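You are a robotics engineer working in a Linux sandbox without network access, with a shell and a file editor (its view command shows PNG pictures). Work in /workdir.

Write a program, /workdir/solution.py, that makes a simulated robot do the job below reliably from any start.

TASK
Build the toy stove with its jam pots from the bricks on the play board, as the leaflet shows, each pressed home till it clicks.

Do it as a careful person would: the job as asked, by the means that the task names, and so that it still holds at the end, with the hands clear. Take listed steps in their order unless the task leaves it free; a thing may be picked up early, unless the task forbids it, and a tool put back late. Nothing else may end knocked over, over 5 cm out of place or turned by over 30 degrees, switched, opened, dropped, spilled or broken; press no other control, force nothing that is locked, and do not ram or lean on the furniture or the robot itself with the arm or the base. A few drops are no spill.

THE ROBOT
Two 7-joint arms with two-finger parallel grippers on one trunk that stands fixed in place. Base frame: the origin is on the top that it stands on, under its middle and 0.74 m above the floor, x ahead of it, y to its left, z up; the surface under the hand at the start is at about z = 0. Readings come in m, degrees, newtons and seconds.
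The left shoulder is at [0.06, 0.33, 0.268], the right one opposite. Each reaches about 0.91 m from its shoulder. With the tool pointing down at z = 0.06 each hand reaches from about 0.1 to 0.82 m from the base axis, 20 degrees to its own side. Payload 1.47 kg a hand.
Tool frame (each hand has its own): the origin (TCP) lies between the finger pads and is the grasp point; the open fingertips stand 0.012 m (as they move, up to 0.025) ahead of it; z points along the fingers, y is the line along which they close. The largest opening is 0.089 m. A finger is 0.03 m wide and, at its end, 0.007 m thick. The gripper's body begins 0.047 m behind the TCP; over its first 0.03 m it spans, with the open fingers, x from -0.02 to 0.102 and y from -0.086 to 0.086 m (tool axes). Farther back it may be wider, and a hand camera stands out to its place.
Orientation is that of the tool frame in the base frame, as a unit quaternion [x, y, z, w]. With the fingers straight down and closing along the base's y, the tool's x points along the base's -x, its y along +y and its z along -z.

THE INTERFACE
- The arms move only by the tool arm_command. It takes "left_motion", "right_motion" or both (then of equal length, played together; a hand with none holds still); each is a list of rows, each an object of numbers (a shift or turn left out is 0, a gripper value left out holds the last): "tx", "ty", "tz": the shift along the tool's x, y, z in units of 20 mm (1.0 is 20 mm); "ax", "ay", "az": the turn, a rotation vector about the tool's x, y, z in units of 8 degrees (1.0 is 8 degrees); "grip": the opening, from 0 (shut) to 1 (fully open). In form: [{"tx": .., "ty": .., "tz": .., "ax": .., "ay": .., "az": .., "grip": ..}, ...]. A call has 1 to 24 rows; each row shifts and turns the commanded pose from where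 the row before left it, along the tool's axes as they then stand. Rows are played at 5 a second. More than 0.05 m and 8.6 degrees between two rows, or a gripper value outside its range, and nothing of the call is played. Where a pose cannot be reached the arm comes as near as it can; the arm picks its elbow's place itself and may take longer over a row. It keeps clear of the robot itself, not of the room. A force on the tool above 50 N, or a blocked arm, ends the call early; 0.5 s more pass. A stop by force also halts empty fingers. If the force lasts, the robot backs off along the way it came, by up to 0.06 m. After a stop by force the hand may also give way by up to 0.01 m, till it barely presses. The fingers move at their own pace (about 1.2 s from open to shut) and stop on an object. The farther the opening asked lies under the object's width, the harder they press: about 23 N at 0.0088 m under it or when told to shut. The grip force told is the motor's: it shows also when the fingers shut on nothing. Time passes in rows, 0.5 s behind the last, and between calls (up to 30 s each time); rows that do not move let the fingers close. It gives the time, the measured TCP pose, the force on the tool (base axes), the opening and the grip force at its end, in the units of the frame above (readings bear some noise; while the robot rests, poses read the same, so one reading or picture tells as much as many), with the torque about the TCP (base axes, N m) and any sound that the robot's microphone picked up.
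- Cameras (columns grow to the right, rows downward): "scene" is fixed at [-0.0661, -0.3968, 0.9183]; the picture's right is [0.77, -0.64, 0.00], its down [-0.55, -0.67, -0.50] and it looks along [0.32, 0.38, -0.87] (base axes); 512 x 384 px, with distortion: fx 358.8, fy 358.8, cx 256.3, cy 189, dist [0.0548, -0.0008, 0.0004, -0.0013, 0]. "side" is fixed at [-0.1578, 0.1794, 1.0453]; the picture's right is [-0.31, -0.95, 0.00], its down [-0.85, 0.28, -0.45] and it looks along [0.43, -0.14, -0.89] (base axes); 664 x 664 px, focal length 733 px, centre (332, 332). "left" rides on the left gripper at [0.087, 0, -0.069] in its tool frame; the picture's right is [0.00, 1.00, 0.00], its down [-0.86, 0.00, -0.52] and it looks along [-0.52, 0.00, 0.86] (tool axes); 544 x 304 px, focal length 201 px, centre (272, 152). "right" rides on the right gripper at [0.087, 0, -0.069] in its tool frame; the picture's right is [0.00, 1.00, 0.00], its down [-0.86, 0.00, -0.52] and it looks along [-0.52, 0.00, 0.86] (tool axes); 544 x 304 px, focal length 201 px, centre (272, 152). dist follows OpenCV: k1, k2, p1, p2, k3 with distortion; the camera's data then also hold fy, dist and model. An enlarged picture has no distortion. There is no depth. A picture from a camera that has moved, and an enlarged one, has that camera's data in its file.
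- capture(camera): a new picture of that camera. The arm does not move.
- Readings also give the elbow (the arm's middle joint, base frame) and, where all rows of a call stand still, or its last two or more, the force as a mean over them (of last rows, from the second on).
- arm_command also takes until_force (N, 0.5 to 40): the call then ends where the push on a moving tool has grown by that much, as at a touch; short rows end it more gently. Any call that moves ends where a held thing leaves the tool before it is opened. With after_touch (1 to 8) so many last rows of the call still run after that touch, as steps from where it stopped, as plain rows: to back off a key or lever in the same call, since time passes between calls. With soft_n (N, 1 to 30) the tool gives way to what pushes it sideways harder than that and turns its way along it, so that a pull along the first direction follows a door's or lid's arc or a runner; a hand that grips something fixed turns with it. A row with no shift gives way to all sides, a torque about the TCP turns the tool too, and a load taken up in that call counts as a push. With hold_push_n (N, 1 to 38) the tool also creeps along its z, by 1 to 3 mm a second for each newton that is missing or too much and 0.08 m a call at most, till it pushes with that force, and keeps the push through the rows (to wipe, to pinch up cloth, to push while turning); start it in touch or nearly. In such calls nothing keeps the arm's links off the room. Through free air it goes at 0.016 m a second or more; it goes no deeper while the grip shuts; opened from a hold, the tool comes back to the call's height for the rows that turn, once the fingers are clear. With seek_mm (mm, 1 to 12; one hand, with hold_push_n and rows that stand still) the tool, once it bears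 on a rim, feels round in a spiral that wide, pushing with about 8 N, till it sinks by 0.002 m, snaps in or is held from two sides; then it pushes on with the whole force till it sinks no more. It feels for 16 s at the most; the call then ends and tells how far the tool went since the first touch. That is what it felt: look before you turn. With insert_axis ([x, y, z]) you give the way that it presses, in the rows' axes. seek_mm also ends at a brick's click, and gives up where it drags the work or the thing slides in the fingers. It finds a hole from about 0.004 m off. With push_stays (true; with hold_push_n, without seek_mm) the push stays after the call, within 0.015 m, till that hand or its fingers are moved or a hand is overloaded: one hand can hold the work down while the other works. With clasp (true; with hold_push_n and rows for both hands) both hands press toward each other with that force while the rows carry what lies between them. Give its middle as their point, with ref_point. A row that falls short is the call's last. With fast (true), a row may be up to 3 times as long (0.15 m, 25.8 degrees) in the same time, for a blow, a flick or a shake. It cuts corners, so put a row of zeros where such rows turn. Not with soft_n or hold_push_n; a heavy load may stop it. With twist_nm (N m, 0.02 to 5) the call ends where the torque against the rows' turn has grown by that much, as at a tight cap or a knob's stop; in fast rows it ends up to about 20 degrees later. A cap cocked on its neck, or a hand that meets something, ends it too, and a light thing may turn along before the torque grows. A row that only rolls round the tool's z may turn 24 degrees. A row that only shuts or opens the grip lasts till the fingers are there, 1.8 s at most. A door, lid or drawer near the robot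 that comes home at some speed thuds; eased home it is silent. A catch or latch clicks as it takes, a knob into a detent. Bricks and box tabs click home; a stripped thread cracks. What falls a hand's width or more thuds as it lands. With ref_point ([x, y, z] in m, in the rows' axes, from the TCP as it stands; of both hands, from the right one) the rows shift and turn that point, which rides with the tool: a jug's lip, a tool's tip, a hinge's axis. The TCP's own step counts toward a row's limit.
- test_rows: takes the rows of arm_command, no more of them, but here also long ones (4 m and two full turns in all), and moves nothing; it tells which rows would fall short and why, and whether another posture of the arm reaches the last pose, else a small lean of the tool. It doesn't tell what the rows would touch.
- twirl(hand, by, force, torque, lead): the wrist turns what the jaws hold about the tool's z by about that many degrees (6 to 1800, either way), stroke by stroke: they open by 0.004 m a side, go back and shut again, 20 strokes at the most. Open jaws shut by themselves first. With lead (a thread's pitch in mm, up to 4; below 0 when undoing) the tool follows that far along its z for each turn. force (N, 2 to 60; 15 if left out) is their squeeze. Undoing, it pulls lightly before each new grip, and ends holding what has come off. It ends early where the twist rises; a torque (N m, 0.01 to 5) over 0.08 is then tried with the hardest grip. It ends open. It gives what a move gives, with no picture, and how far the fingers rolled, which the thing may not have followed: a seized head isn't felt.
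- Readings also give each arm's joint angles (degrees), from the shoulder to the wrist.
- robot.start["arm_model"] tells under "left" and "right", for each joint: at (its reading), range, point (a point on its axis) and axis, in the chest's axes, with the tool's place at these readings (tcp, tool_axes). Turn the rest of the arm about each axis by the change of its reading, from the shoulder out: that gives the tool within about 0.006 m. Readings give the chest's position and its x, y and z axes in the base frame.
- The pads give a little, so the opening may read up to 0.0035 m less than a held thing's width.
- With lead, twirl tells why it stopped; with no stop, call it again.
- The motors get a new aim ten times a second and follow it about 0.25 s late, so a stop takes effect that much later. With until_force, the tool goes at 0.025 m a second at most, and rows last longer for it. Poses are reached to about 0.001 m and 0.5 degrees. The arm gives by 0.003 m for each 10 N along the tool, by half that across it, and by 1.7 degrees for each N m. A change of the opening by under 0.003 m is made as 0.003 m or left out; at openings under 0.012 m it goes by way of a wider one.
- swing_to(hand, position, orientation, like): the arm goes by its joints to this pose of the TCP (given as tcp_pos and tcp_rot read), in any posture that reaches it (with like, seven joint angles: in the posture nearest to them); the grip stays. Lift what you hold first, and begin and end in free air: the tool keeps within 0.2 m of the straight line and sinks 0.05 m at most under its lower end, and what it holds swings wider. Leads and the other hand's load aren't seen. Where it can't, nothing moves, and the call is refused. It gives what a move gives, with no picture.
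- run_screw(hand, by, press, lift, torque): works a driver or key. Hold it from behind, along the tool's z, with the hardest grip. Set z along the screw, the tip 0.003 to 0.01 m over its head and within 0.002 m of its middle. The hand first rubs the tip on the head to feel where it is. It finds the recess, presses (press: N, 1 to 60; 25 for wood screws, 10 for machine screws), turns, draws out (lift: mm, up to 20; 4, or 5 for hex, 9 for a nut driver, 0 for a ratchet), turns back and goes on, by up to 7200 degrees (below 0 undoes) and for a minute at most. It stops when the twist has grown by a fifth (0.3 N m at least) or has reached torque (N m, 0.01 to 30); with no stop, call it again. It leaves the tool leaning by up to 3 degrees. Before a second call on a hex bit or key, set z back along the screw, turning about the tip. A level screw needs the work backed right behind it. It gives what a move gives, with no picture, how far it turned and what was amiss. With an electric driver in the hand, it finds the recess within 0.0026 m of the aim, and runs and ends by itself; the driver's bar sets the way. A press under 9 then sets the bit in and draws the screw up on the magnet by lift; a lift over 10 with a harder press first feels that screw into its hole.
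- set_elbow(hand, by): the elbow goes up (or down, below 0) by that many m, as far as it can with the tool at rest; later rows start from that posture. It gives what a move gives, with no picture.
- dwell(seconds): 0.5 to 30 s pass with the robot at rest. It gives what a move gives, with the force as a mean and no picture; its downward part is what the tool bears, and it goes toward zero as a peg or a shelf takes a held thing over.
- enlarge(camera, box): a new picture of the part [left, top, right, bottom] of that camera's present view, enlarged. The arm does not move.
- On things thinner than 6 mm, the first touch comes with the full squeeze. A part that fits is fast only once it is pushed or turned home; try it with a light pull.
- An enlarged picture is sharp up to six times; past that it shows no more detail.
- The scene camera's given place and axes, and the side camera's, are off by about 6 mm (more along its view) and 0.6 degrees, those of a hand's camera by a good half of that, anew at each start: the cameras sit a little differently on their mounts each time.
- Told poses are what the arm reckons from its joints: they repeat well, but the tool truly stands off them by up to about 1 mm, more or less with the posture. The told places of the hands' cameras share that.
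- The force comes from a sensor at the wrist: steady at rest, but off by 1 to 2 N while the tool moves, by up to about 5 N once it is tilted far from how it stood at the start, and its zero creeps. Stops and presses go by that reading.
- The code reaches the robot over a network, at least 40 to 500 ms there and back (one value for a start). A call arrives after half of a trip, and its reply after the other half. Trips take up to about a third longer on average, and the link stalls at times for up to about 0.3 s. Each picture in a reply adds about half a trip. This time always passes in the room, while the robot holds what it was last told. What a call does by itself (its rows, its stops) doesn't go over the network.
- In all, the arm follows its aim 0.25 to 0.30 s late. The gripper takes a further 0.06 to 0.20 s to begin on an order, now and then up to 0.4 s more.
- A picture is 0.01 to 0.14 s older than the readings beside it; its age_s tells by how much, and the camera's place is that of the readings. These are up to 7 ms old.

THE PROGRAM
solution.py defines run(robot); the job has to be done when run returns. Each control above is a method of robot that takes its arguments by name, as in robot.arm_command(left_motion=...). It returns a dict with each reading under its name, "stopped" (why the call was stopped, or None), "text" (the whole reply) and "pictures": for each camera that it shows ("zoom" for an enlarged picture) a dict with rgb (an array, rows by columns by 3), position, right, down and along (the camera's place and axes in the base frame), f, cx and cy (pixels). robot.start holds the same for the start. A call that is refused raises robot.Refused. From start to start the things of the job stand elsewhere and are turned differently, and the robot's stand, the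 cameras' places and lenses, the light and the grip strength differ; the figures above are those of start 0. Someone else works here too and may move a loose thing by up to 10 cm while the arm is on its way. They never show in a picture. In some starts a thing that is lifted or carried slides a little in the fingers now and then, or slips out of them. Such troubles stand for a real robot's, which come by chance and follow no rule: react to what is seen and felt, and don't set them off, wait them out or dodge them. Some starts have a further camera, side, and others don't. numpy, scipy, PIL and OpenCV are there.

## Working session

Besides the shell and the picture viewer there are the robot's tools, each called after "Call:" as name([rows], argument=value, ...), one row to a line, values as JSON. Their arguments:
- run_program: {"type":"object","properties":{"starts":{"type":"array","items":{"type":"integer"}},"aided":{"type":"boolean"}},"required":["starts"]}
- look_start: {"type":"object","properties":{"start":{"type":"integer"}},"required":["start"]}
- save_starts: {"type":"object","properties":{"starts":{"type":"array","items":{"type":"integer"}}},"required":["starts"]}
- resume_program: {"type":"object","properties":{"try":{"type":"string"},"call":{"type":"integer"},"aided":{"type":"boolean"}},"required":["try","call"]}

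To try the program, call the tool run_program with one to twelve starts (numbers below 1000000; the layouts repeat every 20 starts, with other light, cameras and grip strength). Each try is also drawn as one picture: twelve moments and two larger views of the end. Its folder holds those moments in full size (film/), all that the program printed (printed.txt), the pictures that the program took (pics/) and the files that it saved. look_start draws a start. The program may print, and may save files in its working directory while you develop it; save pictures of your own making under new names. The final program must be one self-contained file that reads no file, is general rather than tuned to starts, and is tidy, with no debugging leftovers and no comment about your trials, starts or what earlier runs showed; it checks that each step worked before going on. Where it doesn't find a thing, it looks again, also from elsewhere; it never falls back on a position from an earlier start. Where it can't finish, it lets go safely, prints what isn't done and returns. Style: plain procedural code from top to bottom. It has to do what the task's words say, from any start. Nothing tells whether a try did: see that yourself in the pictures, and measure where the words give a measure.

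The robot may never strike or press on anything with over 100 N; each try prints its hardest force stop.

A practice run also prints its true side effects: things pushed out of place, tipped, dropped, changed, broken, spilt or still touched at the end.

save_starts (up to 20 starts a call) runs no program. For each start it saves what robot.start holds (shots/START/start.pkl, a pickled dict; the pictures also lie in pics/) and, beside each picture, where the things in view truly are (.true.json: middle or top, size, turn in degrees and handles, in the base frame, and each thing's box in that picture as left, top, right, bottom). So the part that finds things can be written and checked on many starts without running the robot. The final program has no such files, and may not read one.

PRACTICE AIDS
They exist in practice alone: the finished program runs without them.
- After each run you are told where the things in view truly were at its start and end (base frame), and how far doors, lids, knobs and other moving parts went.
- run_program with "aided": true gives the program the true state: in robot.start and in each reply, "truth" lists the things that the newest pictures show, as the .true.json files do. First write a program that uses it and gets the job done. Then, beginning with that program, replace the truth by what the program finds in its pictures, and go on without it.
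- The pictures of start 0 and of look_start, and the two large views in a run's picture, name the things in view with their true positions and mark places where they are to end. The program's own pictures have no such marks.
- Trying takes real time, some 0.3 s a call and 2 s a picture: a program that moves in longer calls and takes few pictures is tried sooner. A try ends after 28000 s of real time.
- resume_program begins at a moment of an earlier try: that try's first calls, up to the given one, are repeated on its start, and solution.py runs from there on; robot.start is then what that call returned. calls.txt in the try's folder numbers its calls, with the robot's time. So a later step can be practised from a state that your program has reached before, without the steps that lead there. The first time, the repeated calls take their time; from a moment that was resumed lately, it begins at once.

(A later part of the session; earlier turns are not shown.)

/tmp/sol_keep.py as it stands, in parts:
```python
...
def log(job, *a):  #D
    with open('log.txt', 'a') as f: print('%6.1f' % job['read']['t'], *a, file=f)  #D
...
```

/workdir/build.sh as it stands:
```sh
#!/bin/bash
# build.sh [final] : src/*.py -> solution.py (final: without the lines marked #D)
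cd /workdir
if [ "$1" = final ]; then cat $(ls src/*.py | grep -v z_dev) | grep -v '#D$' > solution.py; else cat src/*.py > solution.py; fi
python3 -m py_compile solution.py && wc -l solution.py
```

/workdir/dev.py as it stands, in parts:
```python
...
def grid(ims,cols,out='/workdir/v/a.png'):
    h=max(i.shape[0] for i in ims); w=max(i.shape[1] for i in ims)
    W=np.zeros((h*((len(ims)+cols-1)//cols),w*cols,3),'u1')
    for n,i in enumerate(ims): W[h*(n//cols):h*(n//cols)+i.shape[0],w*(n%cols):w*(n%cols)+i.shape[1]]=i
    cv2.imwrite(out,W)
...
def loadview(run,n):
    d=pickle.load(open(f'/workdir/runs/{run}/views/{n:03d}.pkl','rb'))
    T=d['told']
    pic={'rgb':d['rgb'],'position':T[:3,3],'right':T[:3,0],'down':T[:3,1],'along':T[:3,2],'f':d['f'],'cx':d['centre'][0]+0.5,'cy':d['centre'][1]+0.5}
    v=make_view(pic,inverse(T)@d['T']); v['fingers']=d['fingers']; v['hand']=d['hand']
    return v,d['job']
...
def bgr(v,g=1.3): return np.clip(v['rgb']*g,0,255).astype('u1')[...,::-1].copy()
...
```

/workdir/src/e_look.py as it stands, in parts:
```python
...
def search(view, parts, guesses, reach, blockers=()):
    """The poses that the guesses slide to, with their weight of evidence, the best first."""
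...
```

View /workdir/v/b.png

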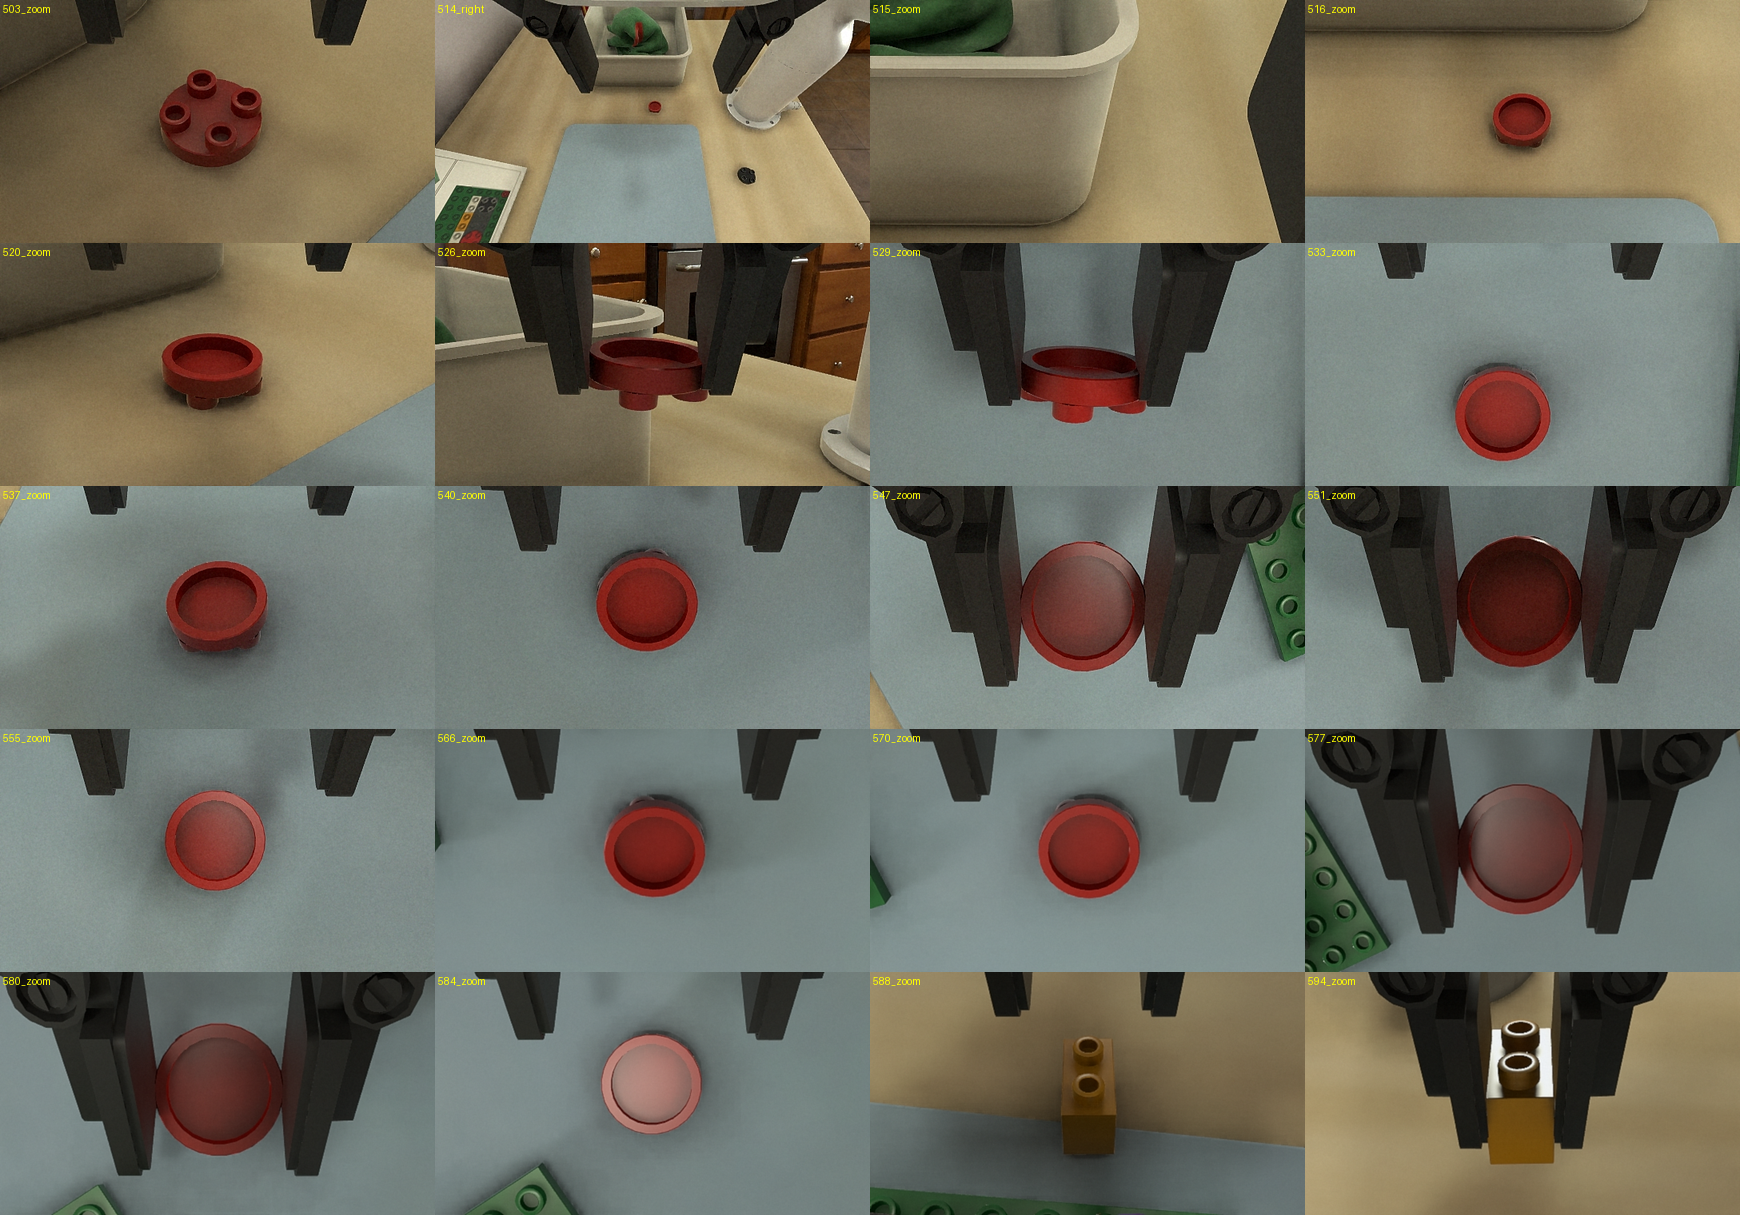

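```bash
cd /workdir && ./build.sh && cat dev.py | head -50
```

```text
2392 solution.py
import json,glob,numpy as np,cv2,time,sys,re
for _f in sorted(glob.glob('/workdir/src/*.py')): exec(compile(open(_f).read(),_f,'exec'))
def loadpic(f):
    p=json.load(open(f[:-4]+'.json')); p={k:(np.array(v) if isinstance(v,list) else v) for k,v in p.items()}
    p['rgb']=cv2.imread(f)[...,::-1].copy(); return p
def draw(view,parts,T,blockers=(),k=2,img=None,col=(0,255,255)):
    if img is None: img=cv2.resize(np.clip(view['rgb']*1.4,0,255).astype('u1')[...,::-1],None,fx=k,fy=k,interpolation=cv2.INTER_CUBIC)
    rows=visible_edges(parts,T,view['T'][:3,3],blockers,max(0.0008,2*pixel_size(view,T[:3,3])))
    px,_=project_edges(view,rows,T)
    for p in ((px+0.5)*k-0.5): cv2.circle(img,(int(round(p[0])),int(round(p[1]))),0 if k<2 else 1,col,-1)
    return img
def grid(ims,cols,out='/workdir/v/a.png'):
    h=max(i.shape[0] for i in ims); w=max(i.shape[1] for i in ims)
    W=np.zeros((h*((len(ims)+cols-1)//cols),w*cols,3),'u1')
    for n,i in enumerate(ims): W[h*(n//cols):h*(n//cols)+i.shape[0],w*(n%cols):w*(n%cols)+i.shape[1]]=i
    cv2.imwrite(out,W)
def fmt(T):
    return '%s rv %s'%(np.round(T[:3,3]*1000,2),np.round(Rotation.from_matrix(T[:3,:3]).as_euler('xyz',degrees=True),2))
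np.set_printoptions(suppress=True,linewidth=200)
import pickle
def loadview(run,n):
    d=pickle.load(open(f'/workdir/runs/{run}/views/{n:03d}.pkl','rb'))
    T=d['told']
    pic={'rgb':d['rgb'],'position':T[:3,3],'right':T[:3,0],'down':T[:3,1],'along':T[:3,2],'f':d['f'],'cx':d['centre'][0]+0.5,'cy':d['centre'][1]+0.5}
    v=make_view(pic,inverse(T)@d['T']); v['fingers']=d['fingers']; v['hand']=d['hand']
    return v,d['job']
def log(job,*a):
    if VERBOSE: print(*a)
VERBOSE=True
def bgr(v,g=1.3): return np.clip(v['rgb']*g,0,255).astype('u1')[...,::-1].copy()
def heat(x,a,b): return cv2.applyColorMap(np.clip((x-a)/(b-a)*255,0,255).astype('u1'),cv2.COLORMAP_TURBO)
```

Call:
run_program(starts=[101])

```text
start 101: the program ran to its end; ended at 1247 s after 714 calls; force stops 0; side effects: none; picture: runs/039_start101/film.png
truly, at the start (base frame, m): green base plate middle [0.278, 0.059, 0.011], turned -88.0 degrees; black two-by-three brick middle [0.427, 0.349, 0.018], turned -168.0 degrees; white two-by-three brick middle [0.209, 0.423, 0.015], turned 87.0 degrees; white two-by-three brick middle [0.576, 0.347, 0.012], turned 173.0 degrees; orange two-by-three brick middle [0.378, 0.083, 0.018], turned -52.0 degrees; white two-by-three brick middle [0.292, 0.198, 0.018], turned -126.0 degrees; white two-by-three brick middle [0.397, 0.192, 0.018], turned -34.0 degrees; dark grey three-by-three building plate middle [0.33, -0.335, 0.005], turned 85.0 degrees; dark grey three-by-three building plate middle [0.283, -0.068, 0.011], turned 42.0 degrees; white one-by-six brick middle [0.094, -0.093, 0.012], turned -137.0 degrees; purple round brick middle [0.221, -0.16, 0.018], turned 105.0 degrees; blue round brick middle [0.55, 0.405,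 0.012], turned -38.0 degrees; red round plate middle [0.259, -0.339, 0.005], turned 108.0 degrees; blue round brick middle [0.297, 0.267, 0.018], turned 55.0 degrees; yellow one-by-two brick middle [0.193, 0.07, 0.016], turned -172.0 degrees; black round plate middle [0.12, -0.166, 0.005], turned 164.0 degrees
truly, at the end (base frame, m): green base plate middle [0.276, 0.061, 0.011], turned -88.0 degrees; black two-by-three brick middle [0.268, 0.061, 0.024], turned -178.0 degrees; white two-by-three brick middle [0.269, 0.029, 0.043], turned 2.0 degrees; white two-by-three brick middle [0.267, 0.093, 0.043], turned 2.0 degrees; orange two-by-three brick middle [0.268, 0.061, 0.043], turned -178.0 degrees; white two-by-three brick middle [0.269, 0.029, 0.024], turned -178.0 degrees; white two-by-three brick middle [0.267, 0.093, 0.024], turned -178.0 degrees; dark grey three-by-three building plate middle [0.269, 0.037, 0.056], turned 92.0 degrees; dark grey three-by-three building plate middle [0.267, 0.085, 0.056], turned -178.0 degrees; white one-by-six brick middle [0.284, 0.062, 0.069], turned 92.0 degrees; purple round brick middle [0.259, 0.093, 0.069], turned -87.0 degrees; blue round brick middle [0.55, 0.405, 0.012], turned -38.0 degrees; red round plate middle [0.436, 0.209, 0.011], turned 86.0 degrees; blue round brick middle [0.261, 0.029, 0.069], turned -88.0 degrees; yellow one-by-two brick middle [0.366, -0.003, 0.018], turned 60.0 degrees; black round plate middle [0.12, -0.166, 0.005], turned 164.0 degrees
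Slipped out of the fingers: white 1x6 brick
Slipped out of the fingers: red round plate
Slipped out of the fingers: red round plate
11 of 16 bricks are built in.
Not built in: red round plate
Not built in: blue round brick
Not built in: yellow 1x2 brick
Not built in: black round plate
Not built in: red small round brick
```

```bash
cd /workdir; grep -n "STEP 12" runs/039_start101/log.txt; awk '/STEP 12/{f=1} f' runs/039_start101/log.txt | grep -v "elbow\|lifted" | cut -c1-210 | head -130
```

```text
659: 589.0 STEP 12 ('red', 'round plate', 1, 1, 0.064, 0)
 589.0 STEP 12 ('red', 'round plate', 1, 1, 0.064, 0)
 589.0 plan right direct red cost 11.56 tool [ 263.4 -332.1   28.3] [180.   10.   47.8] H [-4.2  0.  29.5] [-175.     8.6   30.4]
 596.1     > l 24  [303.3 359.1 239.4] yaw 174.7 lean 0.5 F [0.4, 0.1, 0.3] w 39.1 0 [-145   58  149  152  -26   82   16]
 597.5     > l 4  [300.6 395.3 250.2] yaw -164.8 lean 0.3 F [0.5, 0.1, 0.3] w 39.1 0 [-149   58  147  150  -28   84   30]
 601.1     > r 8  [ 270.5 -324.5   87.8] yaw -132.2 lean 9.8 F [1.0, -0.2, 0.0] w 39.6 0 [ 20 -35 -15 171 -19  53 -27]
 602.0     picture 98 right zoom 3.7
 602.0   found red round plate [ 257.9 -339.1    0. ] [ 0.   0.  17.6] raw z -0.1 m 0.86 [ 0.88  1.24 -0.4  -2.8 ]
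 602.0   again [ 0.7 -0.4  0. ] [ 0.   0.  -0.2]
 603.3     > r 2  [ 268.8 -326.7   67.7] yaw -132.2 lean 10.2 F [0.8, -0.1, 0.1] w 39.6 0 [ 19 -31 -16 173 -20  47 -26]
 605.9     > r 10 {'until_force': 6} [ 263.9 -332.    27.4] yaw -132.6 lean 10.2 F [0.5, 0.0, 0.3] w 39.6 0 [ 17 -20 -17 175 -24  34 -25]
 607.3     > r 1  [ 264.1 -332.    27.4] yaw -132.6 lean 10.0 F [0.6, -0.2, 0.1] w 31.5 28 [ 17 -21 -17 175 -24  34 -25]
 608.3     > r 2  [ 267.9 -328.    58.7] yaw -132.6 lean 10.0 F [0.6, -0.2, 0.0] w 31.5 28 [ 18 -29 -16 173 -21  44 -26]
 611.3     > r 24  [ 266.  -154.6  130.7] yaw -58.4 lean 2.5 F [0.5, 0.3, 0.2] w 0.0 13 [ 54 -32 -13 162 -11  52 -72] stopped in row 12 (right hand): the held thing left the tool; the commanded pose is now the 
 612.3     > r 2  [ 265.9 -154.6  130.5] yaw -58.4 lean 2.5 F [0.2, 0.1, 0.3] w 0.0 22 [ 54 -32 -13 162 -11  52 -72]
 612.3 LOST
 613.3     > r 2  [ 265.9 -154.   149.8] yaw -58.4 lean 2.5 F [0.3, 0.1, 0.3] w 0.0 23 [ 54 -34 -13 160 -10  56 -72]
 617.1     > r 13  [300.8 -63.8 250.4] yaw -135.0 lean 0.2 F [0.3, -0.1, -0.3] w 88.8 0 [ 42 -22   5 135   2  67   1]
 617.1     picture 99 right zoom 1.0
 617.1     picture 100 right zoom 4.4
 617.1   identify [ 278. -222.   14.] | round plate m0.55 q0.65 h0.00 o0.23 t179 | round plate m0.30 q0.42 h0.01 o0.27 t0 | round plate m0.27 q0.37 h0.00 o0.23 t5
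 617.1   found red round plate [ 278.3 -221.7   17.1] [-178.9   -1.    33.2] raw z 13.7 m 0.55 [ 0.66  0.8  -0.32 -2.74]
 617.1 plan right RELAY red cost 40.32 tool [ 277.7 -212.    36.8] [179.6  33.5  92.9] H [ 2.8 -0.  21.8] [31.2 16.7 64.7]
 625.2     > r 11  [ 274.9 -179.    86.6] yaw -87.1 lean 33.8 F [1.9, 0.1, -0.4] w 38.9 0 [ 44  -5   8 149 -24  64 -25]
 625.2     picture 101 right zoom 3.6
 625.2   found red round plate [ 279.6 -221.5   16.8] [-179.8   -0.4   35.9] raw z 15.5 m 0.65 [ 1.35  1.84 -0.62 -3.01]
 625.2   again [1.2 0.5 0.3] [-0.9 -0.6 -2.7]
 626.6     > r 2  [ 275.7 -188.8   68.7] yaw -84.0 lean 34.4 F [2.0, 0.3, 0.1] w 38.9 0 [ 44  -3   8 152 -27  60 -25]
 629.2     > r 10 {'until_force': 6} [ 278.7 -212.1   37.2] yaw -84.5 lean 34.3 F [1.6, 0.3, -0.2] w 38.9 0 [ 41   0   6 155 -32  53 -22]
 630.6     > r 1  [ 279.  -211.    38.4] yaw -84.4 lean 34.9 F [1.7, 0.7, 4.3] w 28.3 28 [ 41   1   6 155 -32  54 -22]
 631.6     > r 2  [ 278.1 -205.9   64.9] yaw -84.3 lean 34.5 F [2.0, 0.1, -0.4] w 28.3 28 [ 42  -4   7 154 -29  58 -25]
 632.8     > r 3  [ 276.8 -193.2  130.8] yaw -84.3 lean 34.5 F [2.1, 0.1, -0.4] w 28.3 27 [ 44 -14   8 150 -23  71 -31]
 632.8     picture 102 right zoom 3.2
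 632.8   hold [ 0.9 -1.4  0.1] [ 0.2  0.9 -1.8] q 0.61 H [ 5.2 -0.  21.3] [30.7 18.3 63.2]
 638.5     > r 15  [430.2   3.9  56.8] yaw -90.2 lean 54.7 F [-1.1, -0.6, 1.2] w 28.3 28 [  58   23  -33  134  101   57 -146]
 640.4     > r 2  [429.8  -3.8  63.8] yaw -90.1 lean 54.6 F [-0.8, -0.2, 1.0] w 0.0 22 [  38   19  -12  135   97   51 -146] stopped in row 1 (right hand): the held thing left the tool; the commanded pose is now
 640.4 LOST
 641.6     > r 3  [430.1 -31.1 150.4] yaw -90.1 lean 54.6 F [-1.1, -0.3, 1.3] w 0.0 22 [  36    3  -15  139   82   50 -132]
 645.2     > r 12  [300.  -64.1 249.9] yaw -45.0 lean 0.3 F [0.4, -0.2, -0.3] w 88.8 0 [ 36 -23  10 136   4  67 -91]
 645.2     picture 103 right zoom 1.0
 645.2     picture 104 right zoom 3.6
 645.2   identify [398.  46.  14.] | round plate m0.55 q0.62 h0.00 o0.18 t179 | round plate m0.52 q0.60 h0.00 o0.19 t178 | round plate m0.25 q0.40 h0.00 o0.37 t0
 645.2   found red round plate [400.4  46.8  10.3] [-179.    -0.1 -149.5] raw z 10.3 m 0.55 [ 1.41  1.49 -0.62 -2.69]
 645.2 plan right RELAY red cost 40.12 tool [400.4  34.8  34.2] [179.2 -54.1  91.1] H [-7.  -0.  19.9] [  51.    24.2 -108.3]
 659.7     > r 14  [399.7 -14.1  68.7] yaw -89.2 lean 54.1 F [-1.0, -0.5, 1.4] w 39.6 0 [  42   14  -15  141   97   50 -148]
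 659.7     picture 105 right zoom 3.6
 659.7   doubt m0.51 q0.61
 659.7   identify [400.  47.  14.] | round plate m0.58 q0.69 h0.00 o0.26 t153 | round plate m0.52 q0.62 h0.00 o0.25 t177 | round plate m0.29 q0.45 h0.00 o0.40 t0
 659.7   found red round plate [397.3  46.   17.3] [-178.1   -1.5 -144.3] raw z 15.9 m 0.51 [ 0.99  1.09 -0.52 -2.66]
 659.7   again [ 3.1  0.9 -0.4] [ 0.9  1.3 -5.2]
 680.6     > r 2  [401.    2.5  59.3] yaw -84.4 lean 52.7 F [-0.9, -0.6, 1.1] w 39.6 0 [  42   18  -14  136   92   51 -145]
 683.2     > r 10 {'until_force': 6} [399.4  34.9  35.1] yaw -84.4 lean 52.7 F [-1.2, -0.5, 1.1] w 39.6 0 [  44   24  -11  132   98   50 -148]
 684.4     > r 1  [399.1  34.7  34.8] yaw -84.7 lean 52.6 F [-1.0, -0.7, 1.3] w 31.5 28 [  44   24  -11  132   98   49 -148]
 685.4     > r 2  [400.   25.9  65.1] yaw -84.7 lean 52.6 F [-0.7, -0.2, 1.2] w 31.5 28 [  43   18  -12  135   94   49 -144]
 686.6     > r 3  [401.8   5.8 129.7] yaw -84.7 lean 52.6 F [-0.7, -0.2, 1.3] w 31.5 28 [  42    6  -14  138   83   49 -133]
 686.6     picture 106 right zoom 3.3
 686.6   hold [-1.  -0.1  0.6] [-1.9 -0.6 13.6] q 0.53 H [-7.6  0.1 20.4] [  52.    12.8 -100.1]
 694.4     > r 24  [399.1  22.4 125.8] yaw 116.4 lean 39.0 F [-0.9, -0.2, 1.2] w 31.5 28 [ 47   4  -9 137  71  33  42]
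 696.4     > r 7  [397.9  38.4  60.9] yaw 90.3 lean 36.7 F [-0.8, -0.2, 0.8] w 31.5 28 [ 54  16 -12 133  84  29  58]
 696.4     picture 107 right zoom 3.3
 696.4   hold [0.7 0.2 0.4] [ 0.  -0.3  1. ] q 0.56 H [-7.9 -0.6 20.6] [ 52.1  11.8 -99.7]
 699.8     > r 7 {'until_force': 6} [397.7  38.   35.9] yaw 89.7 lean 37.0 F [-0.8, -0.2, 0.9] w 31.5 27 [ 53  20 -10 132  92  28  50]
 701.3     > r 1  [397.7  38.   35.9] yaw 89.7 lean 37.0 F [-0.8, -0.3, 1.0] w 39.6 0 [ 53  20 -10 132  92  28  50]
 702.5     > r 3  [396.1   1.5  83.5] yaw 89.7 lean 37.0 F [-0.8, 0.0, 0.6] w 39.6 0 [ 52   8 -13 140  80  29  58]
 702.5     picture 108 right zoom 3.7
 702.5   doubt m-1.06 q0.19
 702.5   identify [399.  60.  24.] | round plate m0.64 q0.69 h0.00 o0.10 t180 | round plate m0.26 q0.45 h0.00 o0.46 t171 | round plate m0.20 q0.35 h0.00 o0.36 t8
 702.5   found red round plate [398.1  79.3  16.8] [179.6   0.2 -90.1] raw z 15.2 m 0.64 [ 1.02  1.97 -0.56 -3.28]
 702.5 plan right RELAY red cost 40.12 tool [392.1  68.7  33.9] [-179.2  -55.    59.2] H [-7.   0.  19.9] [-35.5  45.2 134.8]
 728.0     > r 24  [368.1  26.2  69.2] yaw -120.3 lean 55.0 F [-1.2, 0.4, 1.7] w 39.6 0 [  48    9   -1  146  156   32 -167]
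 728.0     picture 109 right zoom 3.7
 728.0   doubt m0.52 q0.61
 728.0   identify [398.  79.  14.] | round plate m0.53 q0.62 h0.00 o0.22 t177 | round plate m0.53 q0.61 h0.00 o0.22 t177 | round plate m0.30 q0.44 h0.00 o0.36 t0
 728.0   found red round plate [397.8  79.1  17.3] [178.8  -2.1 -86.9] raw z 15.7 m 0.52 [ 1.28  1.36 -0.58 -2.74]
 728.0   again [ 0.3  0.3 -0.5] [-0.8  2.4 -3.1]
 745.6     > r 2  [378.3  40.9  59. ] yaw -116.9 lean 52.2 F [-1.3, 0.4, 1.8] w 39.6 0 [  52   13   -5  141  151   28 -163]
 748.2     > r 10 {'until_force': 6} [391.5  68.1  34.6] yaw -117.0 lean 52.6 F [-0.9, 0.3, 1.4] w 39.6 0 [  53   21   -5  134  154   30 -165]
 749.4     > r 1  [391.7  69.2  34.8] yaw -117.0 lean 52.6 F [-0.7, 0.4, 1.9] w 31.5 28 [  53   21   -5  134  154   30 -165]
 750.4     > r 2  [387.8  60.9  64.9] yaw -117.0 lean 52.6 F [-1.4, -0.2, 1.2] w 31.5 28 [  52   15   -4  137  151   26 -162]
 751.6     > r 3  [379.2  42.7 130. ] yaw -117.0 lean 52.6 F [-1.4, 0.1, 1.2] w 31.5 28 [  52    2   -3  141  142   18 -152]
 751.6     picture 110 right zoom 3.3
 751.6   hold [0.9 1.5 0.9] [  5.  -20.4  13.4] q 0.61 H [-7.7 -0.2 19.9] [-11.2  32.5 161.4]
 755.1     > r 7  [458.2  56.8  61.8] yaw -119.7 lean 34.3 F [-0.6, 0.6, 1.2] w 31.5 28 [  44   23    6  123   94    3 -104]
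 755.1     picture 111 right zoom 3.3
 755.1   hold [-0.2 -0.5 -0.2] [-1.3  1.6  0.9] q 0.60 H [-7.3  0.2 19.9] [-12.1  34.2 162.1]
 757.3     > r 7 {'until_force': 6} [459.3  55.2  40.6] yaw -119.0 lean 35.8 F [-1.3, -0.1, 1.9] w 31.5 28 [  46   26    3  120  112    5 -124] stopped in row 7 (right hand): the force on the tool changed by as
 758.5     > r 1  [459.2  55.2  40.5] yaw -119.0 lean 35.8 F [-1.1, 0.3, 1.2] w 39.6 0 [  46   26    3  120  112    5 -124]
 759.7     > r 3  [440.4  25.7  89.3] yaw -119.0 lean 35.7 F [-0.9, 0.4, 1.2] w 39.6 0 [  43   14    6  131   98    4 -109]
 759.7     picture 112 right zoom 3.7
 759.7   doubt m0.54 q0.63
 759.7   identify [463.  60.  17.] | round plate m0.56 q0.64 h0.00 o0.19 t174 | round plate m0.53 q0.62 h0.00 o0.22 t176 | round plate m0.23 q0.44 h0.00 o0.52 t3
 759.7   found red round plate [461.2  57.3  18.3] [ 174.1    2.8 -112.3] raw z 14.6 m 0.54 [ 0.66  0.84 -0.39 -1.22]
 759.7 plan left RELAY red cost 40.22 tool [460.9  68.   36.5] [174.3 -49.5 -77.6] H [-7.  -0.  19.9] [-35.5 -45.2  45.2]
 778.5     > r 12  [ 302.6 -261.   250.1] yaw -169.3 lean 0.1 F [0.5, 0.3, -0.1] w 39.6 0 [  9 -46   5 151   4  75   1]
 782.8     > l 18  [456.3 113.9  75. ] yaw 99.7 lean 49.8 F [1.4, 0.0, 0.2] w 39.1 0 [-68  57  73 146 -18  13 -70]
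 785.2     picture 113 left zoom 3.6
 785.2   doubt m0.51 q0.61
 785.2   identify [461.  58.  15.] | round plate m0.53 q0.63 h0.00 o0.25 t177 | round plate m0.52 q0.61 h0.00 o0.23 t160 | round plate m0.27 q0.36 h0.00 o0.16 t19
 785.2   found red round plate [461.5  57.3  17.4] [ 178.     1.6 -116.3] raw z 15.2 m 0.51 [ 0.97  1.08 -0.49 -2.31]
 785.2   again [-0.1 -0.3  0.9] [4.1 0.7 4.1]
 806.7     > l 2  [459.1 100.3  59.1] yaw 94.4 lean 52.6 F [1.6, 0.0, 0.5] w 39.1 0 [ -26   22   40  138   76   38 -143]
 809.3     > l 10 {'until_force': 6} [461.4  69.   35. ] yaw 94.1 lean 52.6 F [1.7, -0.1, 0.3] w 39.1 0 [ -22   29   41  134   80   32 -146]
 810.7     > l 1  [461.4  69.1  34.9] yaw 93.9 lean 52.6 F [1.7, -0.2, 0.3] w 31.5 28 [ -22   29   41  134   80   32 -146]
 811.7     > l 2  [460.1  78.2  65. ] yaw 93.9 lean 52.6 F [1.7, -0.3, 0.0] w 31.5 28 [ -24   22   41  136   77   37 -142]
 812.9     > l 3  [459.6  98.6 129.6] yaw 93.9 lean 52.6 F [1.7, -0.2, 0.1] w 31.5 28 [ -28    7   41  139   73   48 -132]
 812.9     picture 114 left zoom 3.3
 812.9   hold [-0.1 -0.1  0.5] [11.8 13.1 14.1] q 0.60 H [-7.4  0.3 20.2] [-27.6 -26.3  49. ]
 817.0     > l 9  [368.7 128.8  62.4] yaw 60.0 lean 37.3 F [1.8, -0.2, -0.1] w 31.5 28 [ -25   10   41  143   42   48 -138]
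 817.0     picture 115 left zoom 3.3
 817.0   hold [-0.2 -0.   0.1] [-0.2 -0.   0.5] q 0.58 H [-7.5  0.1 20.2] [-28.  -26.1  49.5]
 820.4     > l 7 {'until_force': 6} [369.4 130.2  39.7] yaw 60.3 lean 37.8 F [2.1, -0.2, 0.8] w 31.5 28 [ -24   15   40  143   42   44 -140] stopped in row 7 (left hand): the force on the tool changed by as muc
 821.9     > l 1  [369.4 130.2  39.6] yaw 60.3 lean 37.8 F [2.1, -0.4, 0.3] w 39.6 0 [ -24   15   40  143   42   44 -140]
 823.2     > l 3  [386.9 162.7  86.9] yaw 60.4 lean 37.7 F [1.9, -0.4, 0.2] w 39.6 0 [ -28    7   38  140   39   56 -139]
 823.2     picture 116 left zoom 3.6
 823.2   doubt m-0.27 q0.78
 823.2   identify [366. 125.  16.] | round plate m-0.25 q0.79 h0.00 o0.10 t178 | round brick m-0.63 q0.49 h0.00 o0.27 t164 | 1x2 brick m-0.69 q0.67 h0.00 o0.64 t90
 833.5     > l 8  [299.9  54.8 250.5] yaw 45.0 lean 0.1 F [2.2, -0.5, 0.0] w 88.3 0 [ -15  -38   52  132   30   75 -113]
 834.9     picture 117 left zoom 1.0
 834.9     picture 118 left zoom 4.2
 834.9   identify [367. 126.  14.] | round plate m0.59 q0.65 h0.00 o0.14 t179 | round plate m0.50 q0.57 h0.00 o0.16 t179 | round plate m0.26 q0.39 h0.00 o0.33 t0
 834.9   found red round plate [370.5 129.7   9.1] [ 179.9    0.7 -124.3] raw z 9.1 m 0.59 [ 1.51  1.58 -0.6  -2.59]
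 834.9 plan left RELAY red cost 40.12 tool [371.3 141.7  34.1] [-179.6  -54.3  -94.7] H [-7.  -0.  19.9] [-35.5 -45.2  45.2]
 849.0     > l 13  [375.6 190.1  68.7] yaw 85.4 lean 54.4 F [2.0, -0.2, 0.4] w 39.6 0 [   8    7  -13  150   68   62 -155]
 849.0     picture 119 left zoom 3.6
 849.0   found red round plate [367.4 126.7  17.2] [ 178.8    1.7 -125.9] raw z 15.6 m 0.55 [ 1.01  1.1  -0.51 -2.68]
 849.0   again [ 4.2  0.9 -0.4] [-1.  -1.   1.6]
 849.0 plan left RELAY red cost 40.12 tool [368.6 138.3  34.8] [179.7 -52.9 -95.6] H [-7.  -0.  19.9] [-35.5 -45.2  45.2]
 852.1     > l 6  [373.6 186.   70.5] yaw 84.1 lean 53.1 F [2.0, -0.3, 0.4] w 39.6 0 [   9    6  -12  149   66   61 -152]
 852.1     picture 120 left zoom 3.6
 852.1   doubt m0.52 q0.62
 852.1   identify [367. 127.  14.] | round plate m0.53 q0.62 h0.00 o0.25 t177 | round plate m0.52 q0.62 h0.00 o0.25 t177 | round plate m0.27 q0.44 h0.00 o0.42 t0
```

```bash
cd /workdir && cat > t13.py <<'EOF'
from dev import *
ims=[]
for n in (101,102,105,106,108,110):
    v,j=loadview('039_start101',n); im=bgr(v,1.6); im=im[:,120:424]; ims.append(cv2.resize(im,None,fx=1.8,fy=1.8,interpolation=cv2.INTER_CUBIC))
grid(ims,3)
EOF
python3 t13.py; grep -l "t17[0-9]\|t180" runs/0[23]*/log.txt | head -30; grep -H "found" runs/*/log.txt | grep -E "\] \[ *-?1[67][0-9]\.[0-9]* " | grep -v "start101" | awk '{print $1,$2,$4,$5,$6}' | sort | uniq | head -40
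```

```text
runs/022_start22/log.txt
runs/022_start24/log.txt
runs/024_start24/log.txt
runs/027_start24/log.txt
runs/029_start25/log.txt
runs/031_start28/log.txt
runs/031_start35/log.txt
runs/031_start36/log.txt
runs/033_start33/log.txt
runs/033_start35/log.txt
runs/033_start41/log.txt
runs/033_start42/log.txt
runs/033_start43/log.txt
runs/033_start44/log.txt
runs/035_start50/log.txt
runs/035_start52/log.txt
runs/035_start53/log.txt
runs/036_start60/log.txt
runs/036_start61/log.txt
runs/036_start65/log.txt
runs/036_start91/log.txt
runs/039_start101/log.txt
runs/009_start11/log.txt: 99.6 white 1x6 brick
runs/009_start18/log.txt: 102.4 white 1x6 brick
runs/009_start8/log.txt: 86.5 white 1x6 brick
runs/010_start0/log.txt: 55.5 white 2x3 brick
runs/022_start24/log.txt: 165.3 black 2x3 brick
runs/024_start24/log.txt: 672.1 grey 3x3 plate
runs/024_start24/log.txt: 707.0 grey 3x3 plate
runs/024_start24/log.txt: 726.4 grey 3x3 plate
runs/024_start24/log.txt: 752.5 grey 3x3 plate
runs/036_start91/log.txt:1001.6 found 1x2 brick [330.5
runs/036_start91/log.txt:1017.5 found 1x2 brick [330.2
```

View /workdir/v/a.png

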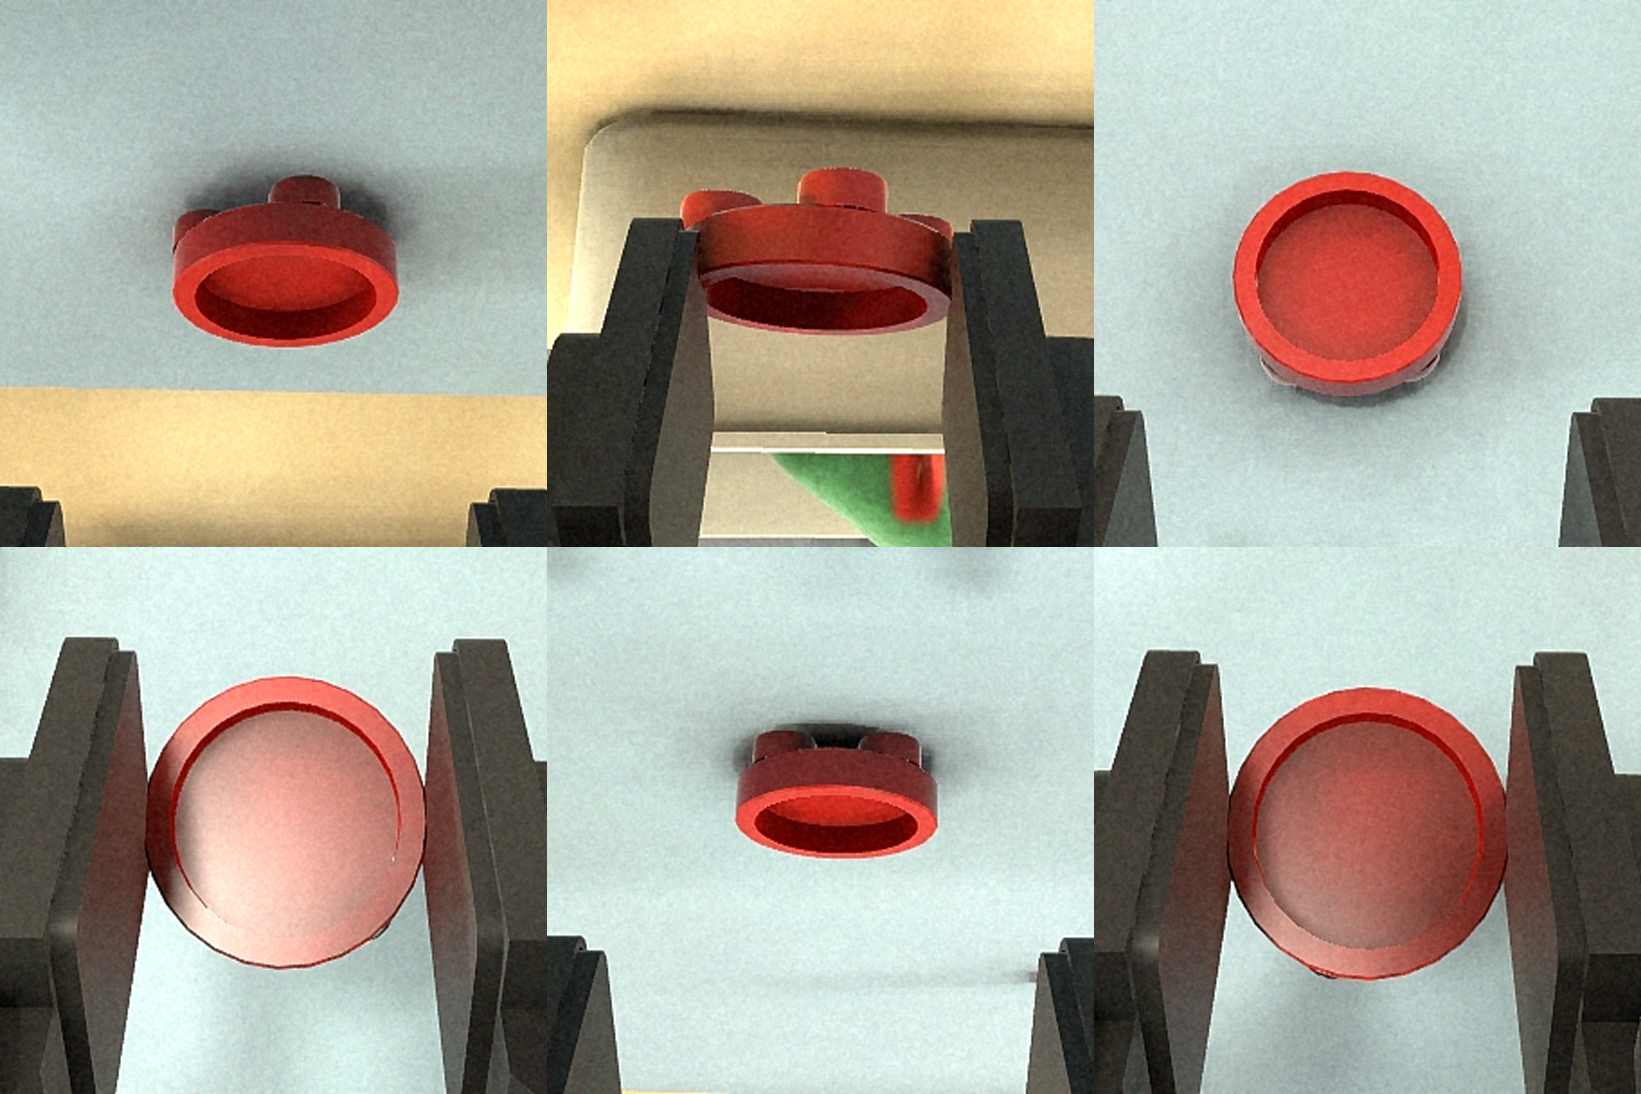

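```bash
cd /workdir && awk '$1+0>660 && $1+0<860' runs/024_start24/log.txt | grep -v "elbow\|lifted\|    > " | cut -c1-200 | head -70
```

```text
 665.6 LOST
 672.1     picture 99 left zoom 1.0
 672.1     picture 100 left zoom 2.4
 672.1   on model [337.  45.  14.] s 0.479 | 3x3 plate m0.75 q0.78 h0.00 o0.07 [336.8  47.5  16.7] [-178.9  -18.2  179.1]
 672.1   found grey 3x3 plate [336.8  47.5  16.7] [-178.9  -18.2  179.1] raw z 16.7 m 0.75 [ 0.04  0.09 -0.03 -1.63]
 672.1 plan right RELAY grey cost 39.09 tool [338.   47.8  41.2] [-178.9   26.8  179.9] H [ 9.3  0.  15.9] [-0. 45. -0.]
 692.0     picture 101 right zoom 2.7
 692.0   doubt m-0.61 q0.77
 692.0   identify [336.  47.  20.] | small round brick m0.04 q0.78 h0.00 o0.90 t91 | round plate m0.02 q0.84 h0.00 o0.77 t90 | 1x2 brick m-0.09 q0.83 h0.00 o0.87 t90
 707.0     picture 102 right zoom 1.0
 707.0     picture 103 right zoom 4.5
 707.0   identify [352.  50.  14.] | round plate m-0.10 q0.35 h0.00 o0.28 t3 | round plate m-0.12 q0.42 h0.00 o0.26 t10 | 3x3 plate m-0.22 q0.30 h0.22 o0.46 t17
 707.0     picture 104 right zoom 2.7
 707.0   on model [349.  50.  14.] s 0.692 | 3x3 plate m0.71 q0.88 h0.03 o0.34 [338.7  49.1  22.8] [-179.5  -18.7  179. ]
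 707.0   found grey 3x3 plate [338.7  49.1  22.8] [-179.5  -18.7  179. ] raw z 21.2 m 0.71 [-0.1  -0.07 -0.04 -1.88]
 707.0 plan right RELAY grey cost 38.12 tool [320.7  49.6  48.4] [-179.5   16.3  179.3] H [-10.2  -0.   29.6] [ 0. 35. -0.]
 726.4     picture 105 right zoom 3.1
 726.4   found grey 3x3 plate [337.8  49.3  22.9] [-179.9  -19.2  179. ] raw z 21.9 m 0.88 [-0.04  0.09 -0.03 -2.46]
 726.4   again [0.9 0.2 0.2] [-0.4  0.5  0. ]
 734.4     picture 106 right zoom 2.7
 734.4   hold [-2.4 -0.4  0.2] [ 0.2 -0.2  0.1] q 0.93 H [-11.8  -0.4  31.1] [ 0.6 34.7  0.2]
 740.7     picture 107 right zoom 2.7
 740.7   hold [0.7 0.8 0.3] [-0.2 -0.1 -0. ] q 0.94 H [-11.    0.4  31. ] [ 0.4 34.6  0.1]
 745.1     picture 108 right zoom 3.1
 745.1   found grey 3x3 plate [396.7  57.1  29.8] [  32.   -89.8 -151.8] raw z 28.3 m 0.77 [-0.16 -0.1  -0.04 -2.46]
 745.1 plan left RELAY grey cost 8.47 tool [408.8  78.5  57.4] [179.8  34.8  60.1] H [-4.4  0.  36.7] [180.  55. 180.]
 752.5     picture 109 left zoom 3.1
 752.5   found grey 3x3 plate [397.1  57.5  29.9] [173.9 -89.2  66.3] raw z 29.7 m 0.79 [-0.24 -0.15 -0.03 -2.56]
 752.5   again [0.1 0.2 0.5] [ 0. -1.  0.]
 760.4     picture 110 left zoom 2.7
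 760.4   hold [-0.   0.2  0.3] [-0.  -0.3 -0.3] q 0.74 H [-4.5 -0.2 36.6] [-179.9   55.3 -179.9]
 766.4     picture 111 left zoom 2.7
 766.4   hold [0.1 0.4 0.4] [-0.3  0.1  0.3] q 0.76 H [-4.2  0.2 36.3] [179.3  55.3 179.6]
 770.8     picture 112 left zoom 3.1
 770.8   found grey 3x3 plate [398.7  27.6   6. ] [ 0.   0.  89.7] raw z 6.4 m 0.79 [-0.1  -0.08 -0.03 -1.82]
 770.8 plan left direct grey cost 4.49 tool [398.7  27.6  30.7] [180.    0.  -90.3] H [ 0.   0.  24.7] [180.   0. 180.]
 774.2     picture 113 left zoom 2.9
 774.2   found grey 3x3 plate [398.   27.2   6. ] [ 0.   0.  89.7] raw z 5.5 m 0.74 [-0.03  0.   -0.04 -1.94]
 774.2   again [-0.4  0.7  0. ] [0.  0.  0.1]
 783.0     picture 114 left zoom 2.4
 783.0   hold [ 0.4 -0.  -0.3] [-0.  -0.1  0.1] q 0.72 H [-0.8  0.3 25.7] [179.9   0.2 179.9]
 783.0     picture 115 left zoom 1.8
 783.0   plate [280.9  71.5   5.6] [ -0.1  -0.1 -88.3] q 0.72 outline 0.000
 787.0     picture 116 left zoom 1.9
 787.0   hold [ 0.4  0.1 -0.2] [0.1 0.1 0. ] q 0.73 H [-1.2  0.4 26. ] [-180.     0.1  179.9]
 787.0   plate [280.8  71.5   5.7] [ -0.1  -0.3 -88.3] q 0.77 outline 0.000
 787.0   hover [2.3 0.8 7.9] [ -0.2  -0.4 179.9]
 788.5   before [-0.1  0.5  5.5] [ 0.2  0.1 -0.1]
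 800.6   after False [-0.2  0.8 -4.5] [ 0.1  0.1 -0.1]
 800.6     picture 117 left zoom 1.7
 800.6   hold [ 0.8 -0.2  6.9] [ 0.1 -1.9  0.1] q 0.70 H [-1.9  0.3 19.1] [-179.9    2.   179.7]
 800.6   plate [280.2  71.9   6. ] [ -0.   -0.3 -88.7] q 0.79 outline 0.000
 800.6   sits [-0.6 -0.   2.2] [   0.2   -1.4 -179.6]
 804.0     picture 118 left zoom 2.1
 804.0   plate [280.2  72.2   5.6] [  0.   -0.1 -88.7] q 0.75 outline 0.000
 804.0   proud [0.  0.  2.6] [-0.1  1.   0.2] q 0.66
 820.8     picture 119 left zoom 2.1
 820.8   plate [280.2  71.8   5.5] [ -0.   -0.1 -88.7] q 0.76 outline 0.000
 820.8   proud [ 0.   0.  -0.1] [-0.1  0.3  0.2] q 0.71
 820.8 STEP 9 ('white', '1x6 brick', 1, 3, 0.0448, 0)
 820.8 plan right direct white cost 2.37 tool [ 299.  -184.8   38.9] [180.    0.    4.1] H [ 0.   0.  32.9] [180.   0.  -0.]
 828.3     picture 120 right zoom 1.9
 828.3   found white 1x6 brick [ 298.7 -183.8    6. ] [0.  0.  3.9] raw z 5.7 m 0.90 [-0.01  0.03 -0.03 -0.83]
 828.3   again [-0.2  1.1  0. ] [ 0.   0.  -0.2]
 838.1 DROP at [288.2  72.  125.6] [-173.9   13.2   91.7]
 843.1 LOST
 847.9     picture 121 right zoom 1.0
 847.9     picture 122 right zoom 4.4
 847.9   identify [342.  10.  14.] | round plate m-0.12 q0.37 h0.29 o0.15 t9 | round plate m-0.29 q0.34 h0.28 o0.15 t7 | small round brick m-0.55 q0.63 h0.00 o0.19 t13
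 847.9     picture 123 right zoom 2.7
```

```bash
cd /workdir && python3 - <<'EOF'
import re,glob,numpy as np
from scipy.spatial.transform import Rotation
for f in sorted(glob.glob('runs/0[2-3]*/log.txt')):
    pic=None
    for l in open(f):
        m=re.search(r'picture (\d+)',l)
        if m: pic=m.group(1)
        m=re.search(r'found (\w+) (.*?) \[(.*?)\] \[(.*?)\].* m ([-\d.]+)',l)
        if m and 'start101' not in f:
            e=np.array(m.group(4).split(),float); z=Rotation.from_euler('xyz',e,degrees=True).as_matrix()[2,2]
            if z<0.5: print(f[5:-8],pic,m.group(1),m.group(2),'%.0f'%np.degrees(np.arccos(z)),m.group(5))
EOF
```

```text
022_start24 39 black 2x3 brick 179 0.73
022_start24 40 black 2x3 brick 180 0.74
022_start24 43 black 2x3 brick 90 0.77
022_start24 44 black 2x3 brick 90 0.73
024_start24 100 grey 3x3 plate 162 0.75
024_start24 104 grey 3x3 plate 161 0.71
024_start24 105 grey 3x3 plate 161 0.88
024_start24 108 grey 3x3 plate 90 0.77
024_start24 109 grey 3x3 plate 91 0.79
031_start28 10 yellow 1x2 brick 90 0.53
031_start28 120 yellow 1x2 brick 89 0.70
031_start28 123 yellow 1x2 brick 90 0.83
031_start28 124 yellow 1x2 brick 90 0.91
031_start35 47 black round plate 83 0.43
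035_start48 11 yellow 1x2 brick 90 0.54
035_start48 122 yellow 1x2 brick 89 0.76
035_start48 125 yellow 1x2 brick 90 0.81
035_start48 126 yellow 1x2 brick 90 0.91
035_start52 39 black 2x3 brick 89 0.54
035_start52 40 black 2x3 brick 90 0.54
035_start52 43 black 2x3 brick 89 0.82
035_start52 44 black 2x3 brick 90 0.48
036_start68 11 yellow 1x2 brick 90 0.56
036_start68 110 yellow 1x2 brick 89 0.70
036_start68 113 yellow 1x2 brick 90 0.84
036_start68 114 yellow 1x2 brick 91 0.91
036_start88 11 yellow 1x2 brick 90 0.49
036_start88 116 yellow 1x2 brick 89 0.74
036_start88 119 yellow 1x2 brick 90 0.83
036_start88 120 yellow 1x2 brick 90 0.91
036_start91 124 yellow 1x2 brick 180 0.69
036_start91 125 yellow 1x2 brick 180 0.71
036_start91 131 yellow 1x2 brick 90 0.72
036_start91 132 yellow 1x2 brick 91 0.45
036_start91 135 yellow 1x2 brick 92 0.65
036_start91 136 yellow 1x2 brick 92 0.68
036_start91 139 yellow 1x2 brick 92 0.64
036_start91 140 yellow 1x2 brick 92 0.68
036_start91 143 yellow 1x2 brick 92 0.66
036_start91 144 yellow 1x2 brick 92 0.70
036_start91 147 yellow 1x2 brick 92 0.70
036_start91 148 yellow 1x2 brick 92 0.69
036_start91 151 yellow 1x2 brick 92 0.65
036_start91 152 yellow 1x2 brick 92 0.69
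036_start91 155 yellow 1x2 brick 92 0.69
036_start91 156 yellow 1x2 brick 92 0.67
036_start91 159 yellow 1x2 brick 92 0.69
036_start91 160 yellow 1x2 brick 92 0.70
036_start91 163 yellow 1x2 brick 92 0.67
036_start91 164 yellow 1x2 brick 92 0.67
036_start91 167 yellow 1x2 brick 92 0.68
036_start91 168 yellow 1x2 brick 92 0.67
036_start91 171 yellow 1x2 brick 92 0.69
036_start91 172 yellow 1x2 brick 92 0.68
036_start91 175 yellow 1x2 brick 92 0.73
036_start91 176 yellow 1x2 brick 92 0.69
036_start91 179 yellow 1x2 brick 92 0.70
036_start91 180 yellow 1x2 brick 92 0.68
036_start91 183 yellow 1x2 brick 92 0.70
036_start91 184 yellow 1x2 brick 92 0.68
036_start91 187 yellow 1x2 brick 92 0.65
036_start91 188 yellow 1x2 brick 92 0.64
036_start91 191 yellow 1x2 brick 92 0.68
036_start91 192 yellow 1x2 brick 92 0.69
036_start91 195 yellow 1x2 brick 92 0.65
036_start91 196 yellow 1x2 brick 92 0.67
036_start91 199 yellow 1x2 brick 92 0.66
037_start91 119 yellow 1x2 brick 90 0.74
037_start91 120 yellow 1x2 brick 90 0.86
```

```bash
cd /workdir && awk '$2+0>699 && $2+0<730' runs/039_start101/calls.txt; cat > t14.py <<'EOF'
from dev import *
import dev
ims=[]
for run,n in (('022_start24',39),('022_start24',40),('024_start24',105),('024_start24',106),('036_start91',124),('036_start91',125)):
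    v,j=loadview(run,n); im=bgr(v,1.8); im=im[:,120:424]; ims.append(cv2.resize(im,None,fx=1.5,fy=1.5,interpolation=cv2.INTER_CUBIC))
grid(ims,3)
EOF
python3 t14.py
```

```text
488 699.8 s arm_command
489 701.3 s arm_command
490 702.5 s arm_command
491 702.6 s enlarge
492 722.6 s test_rows
493 728.0 s arm_command
494 728.1 s enlarge
```

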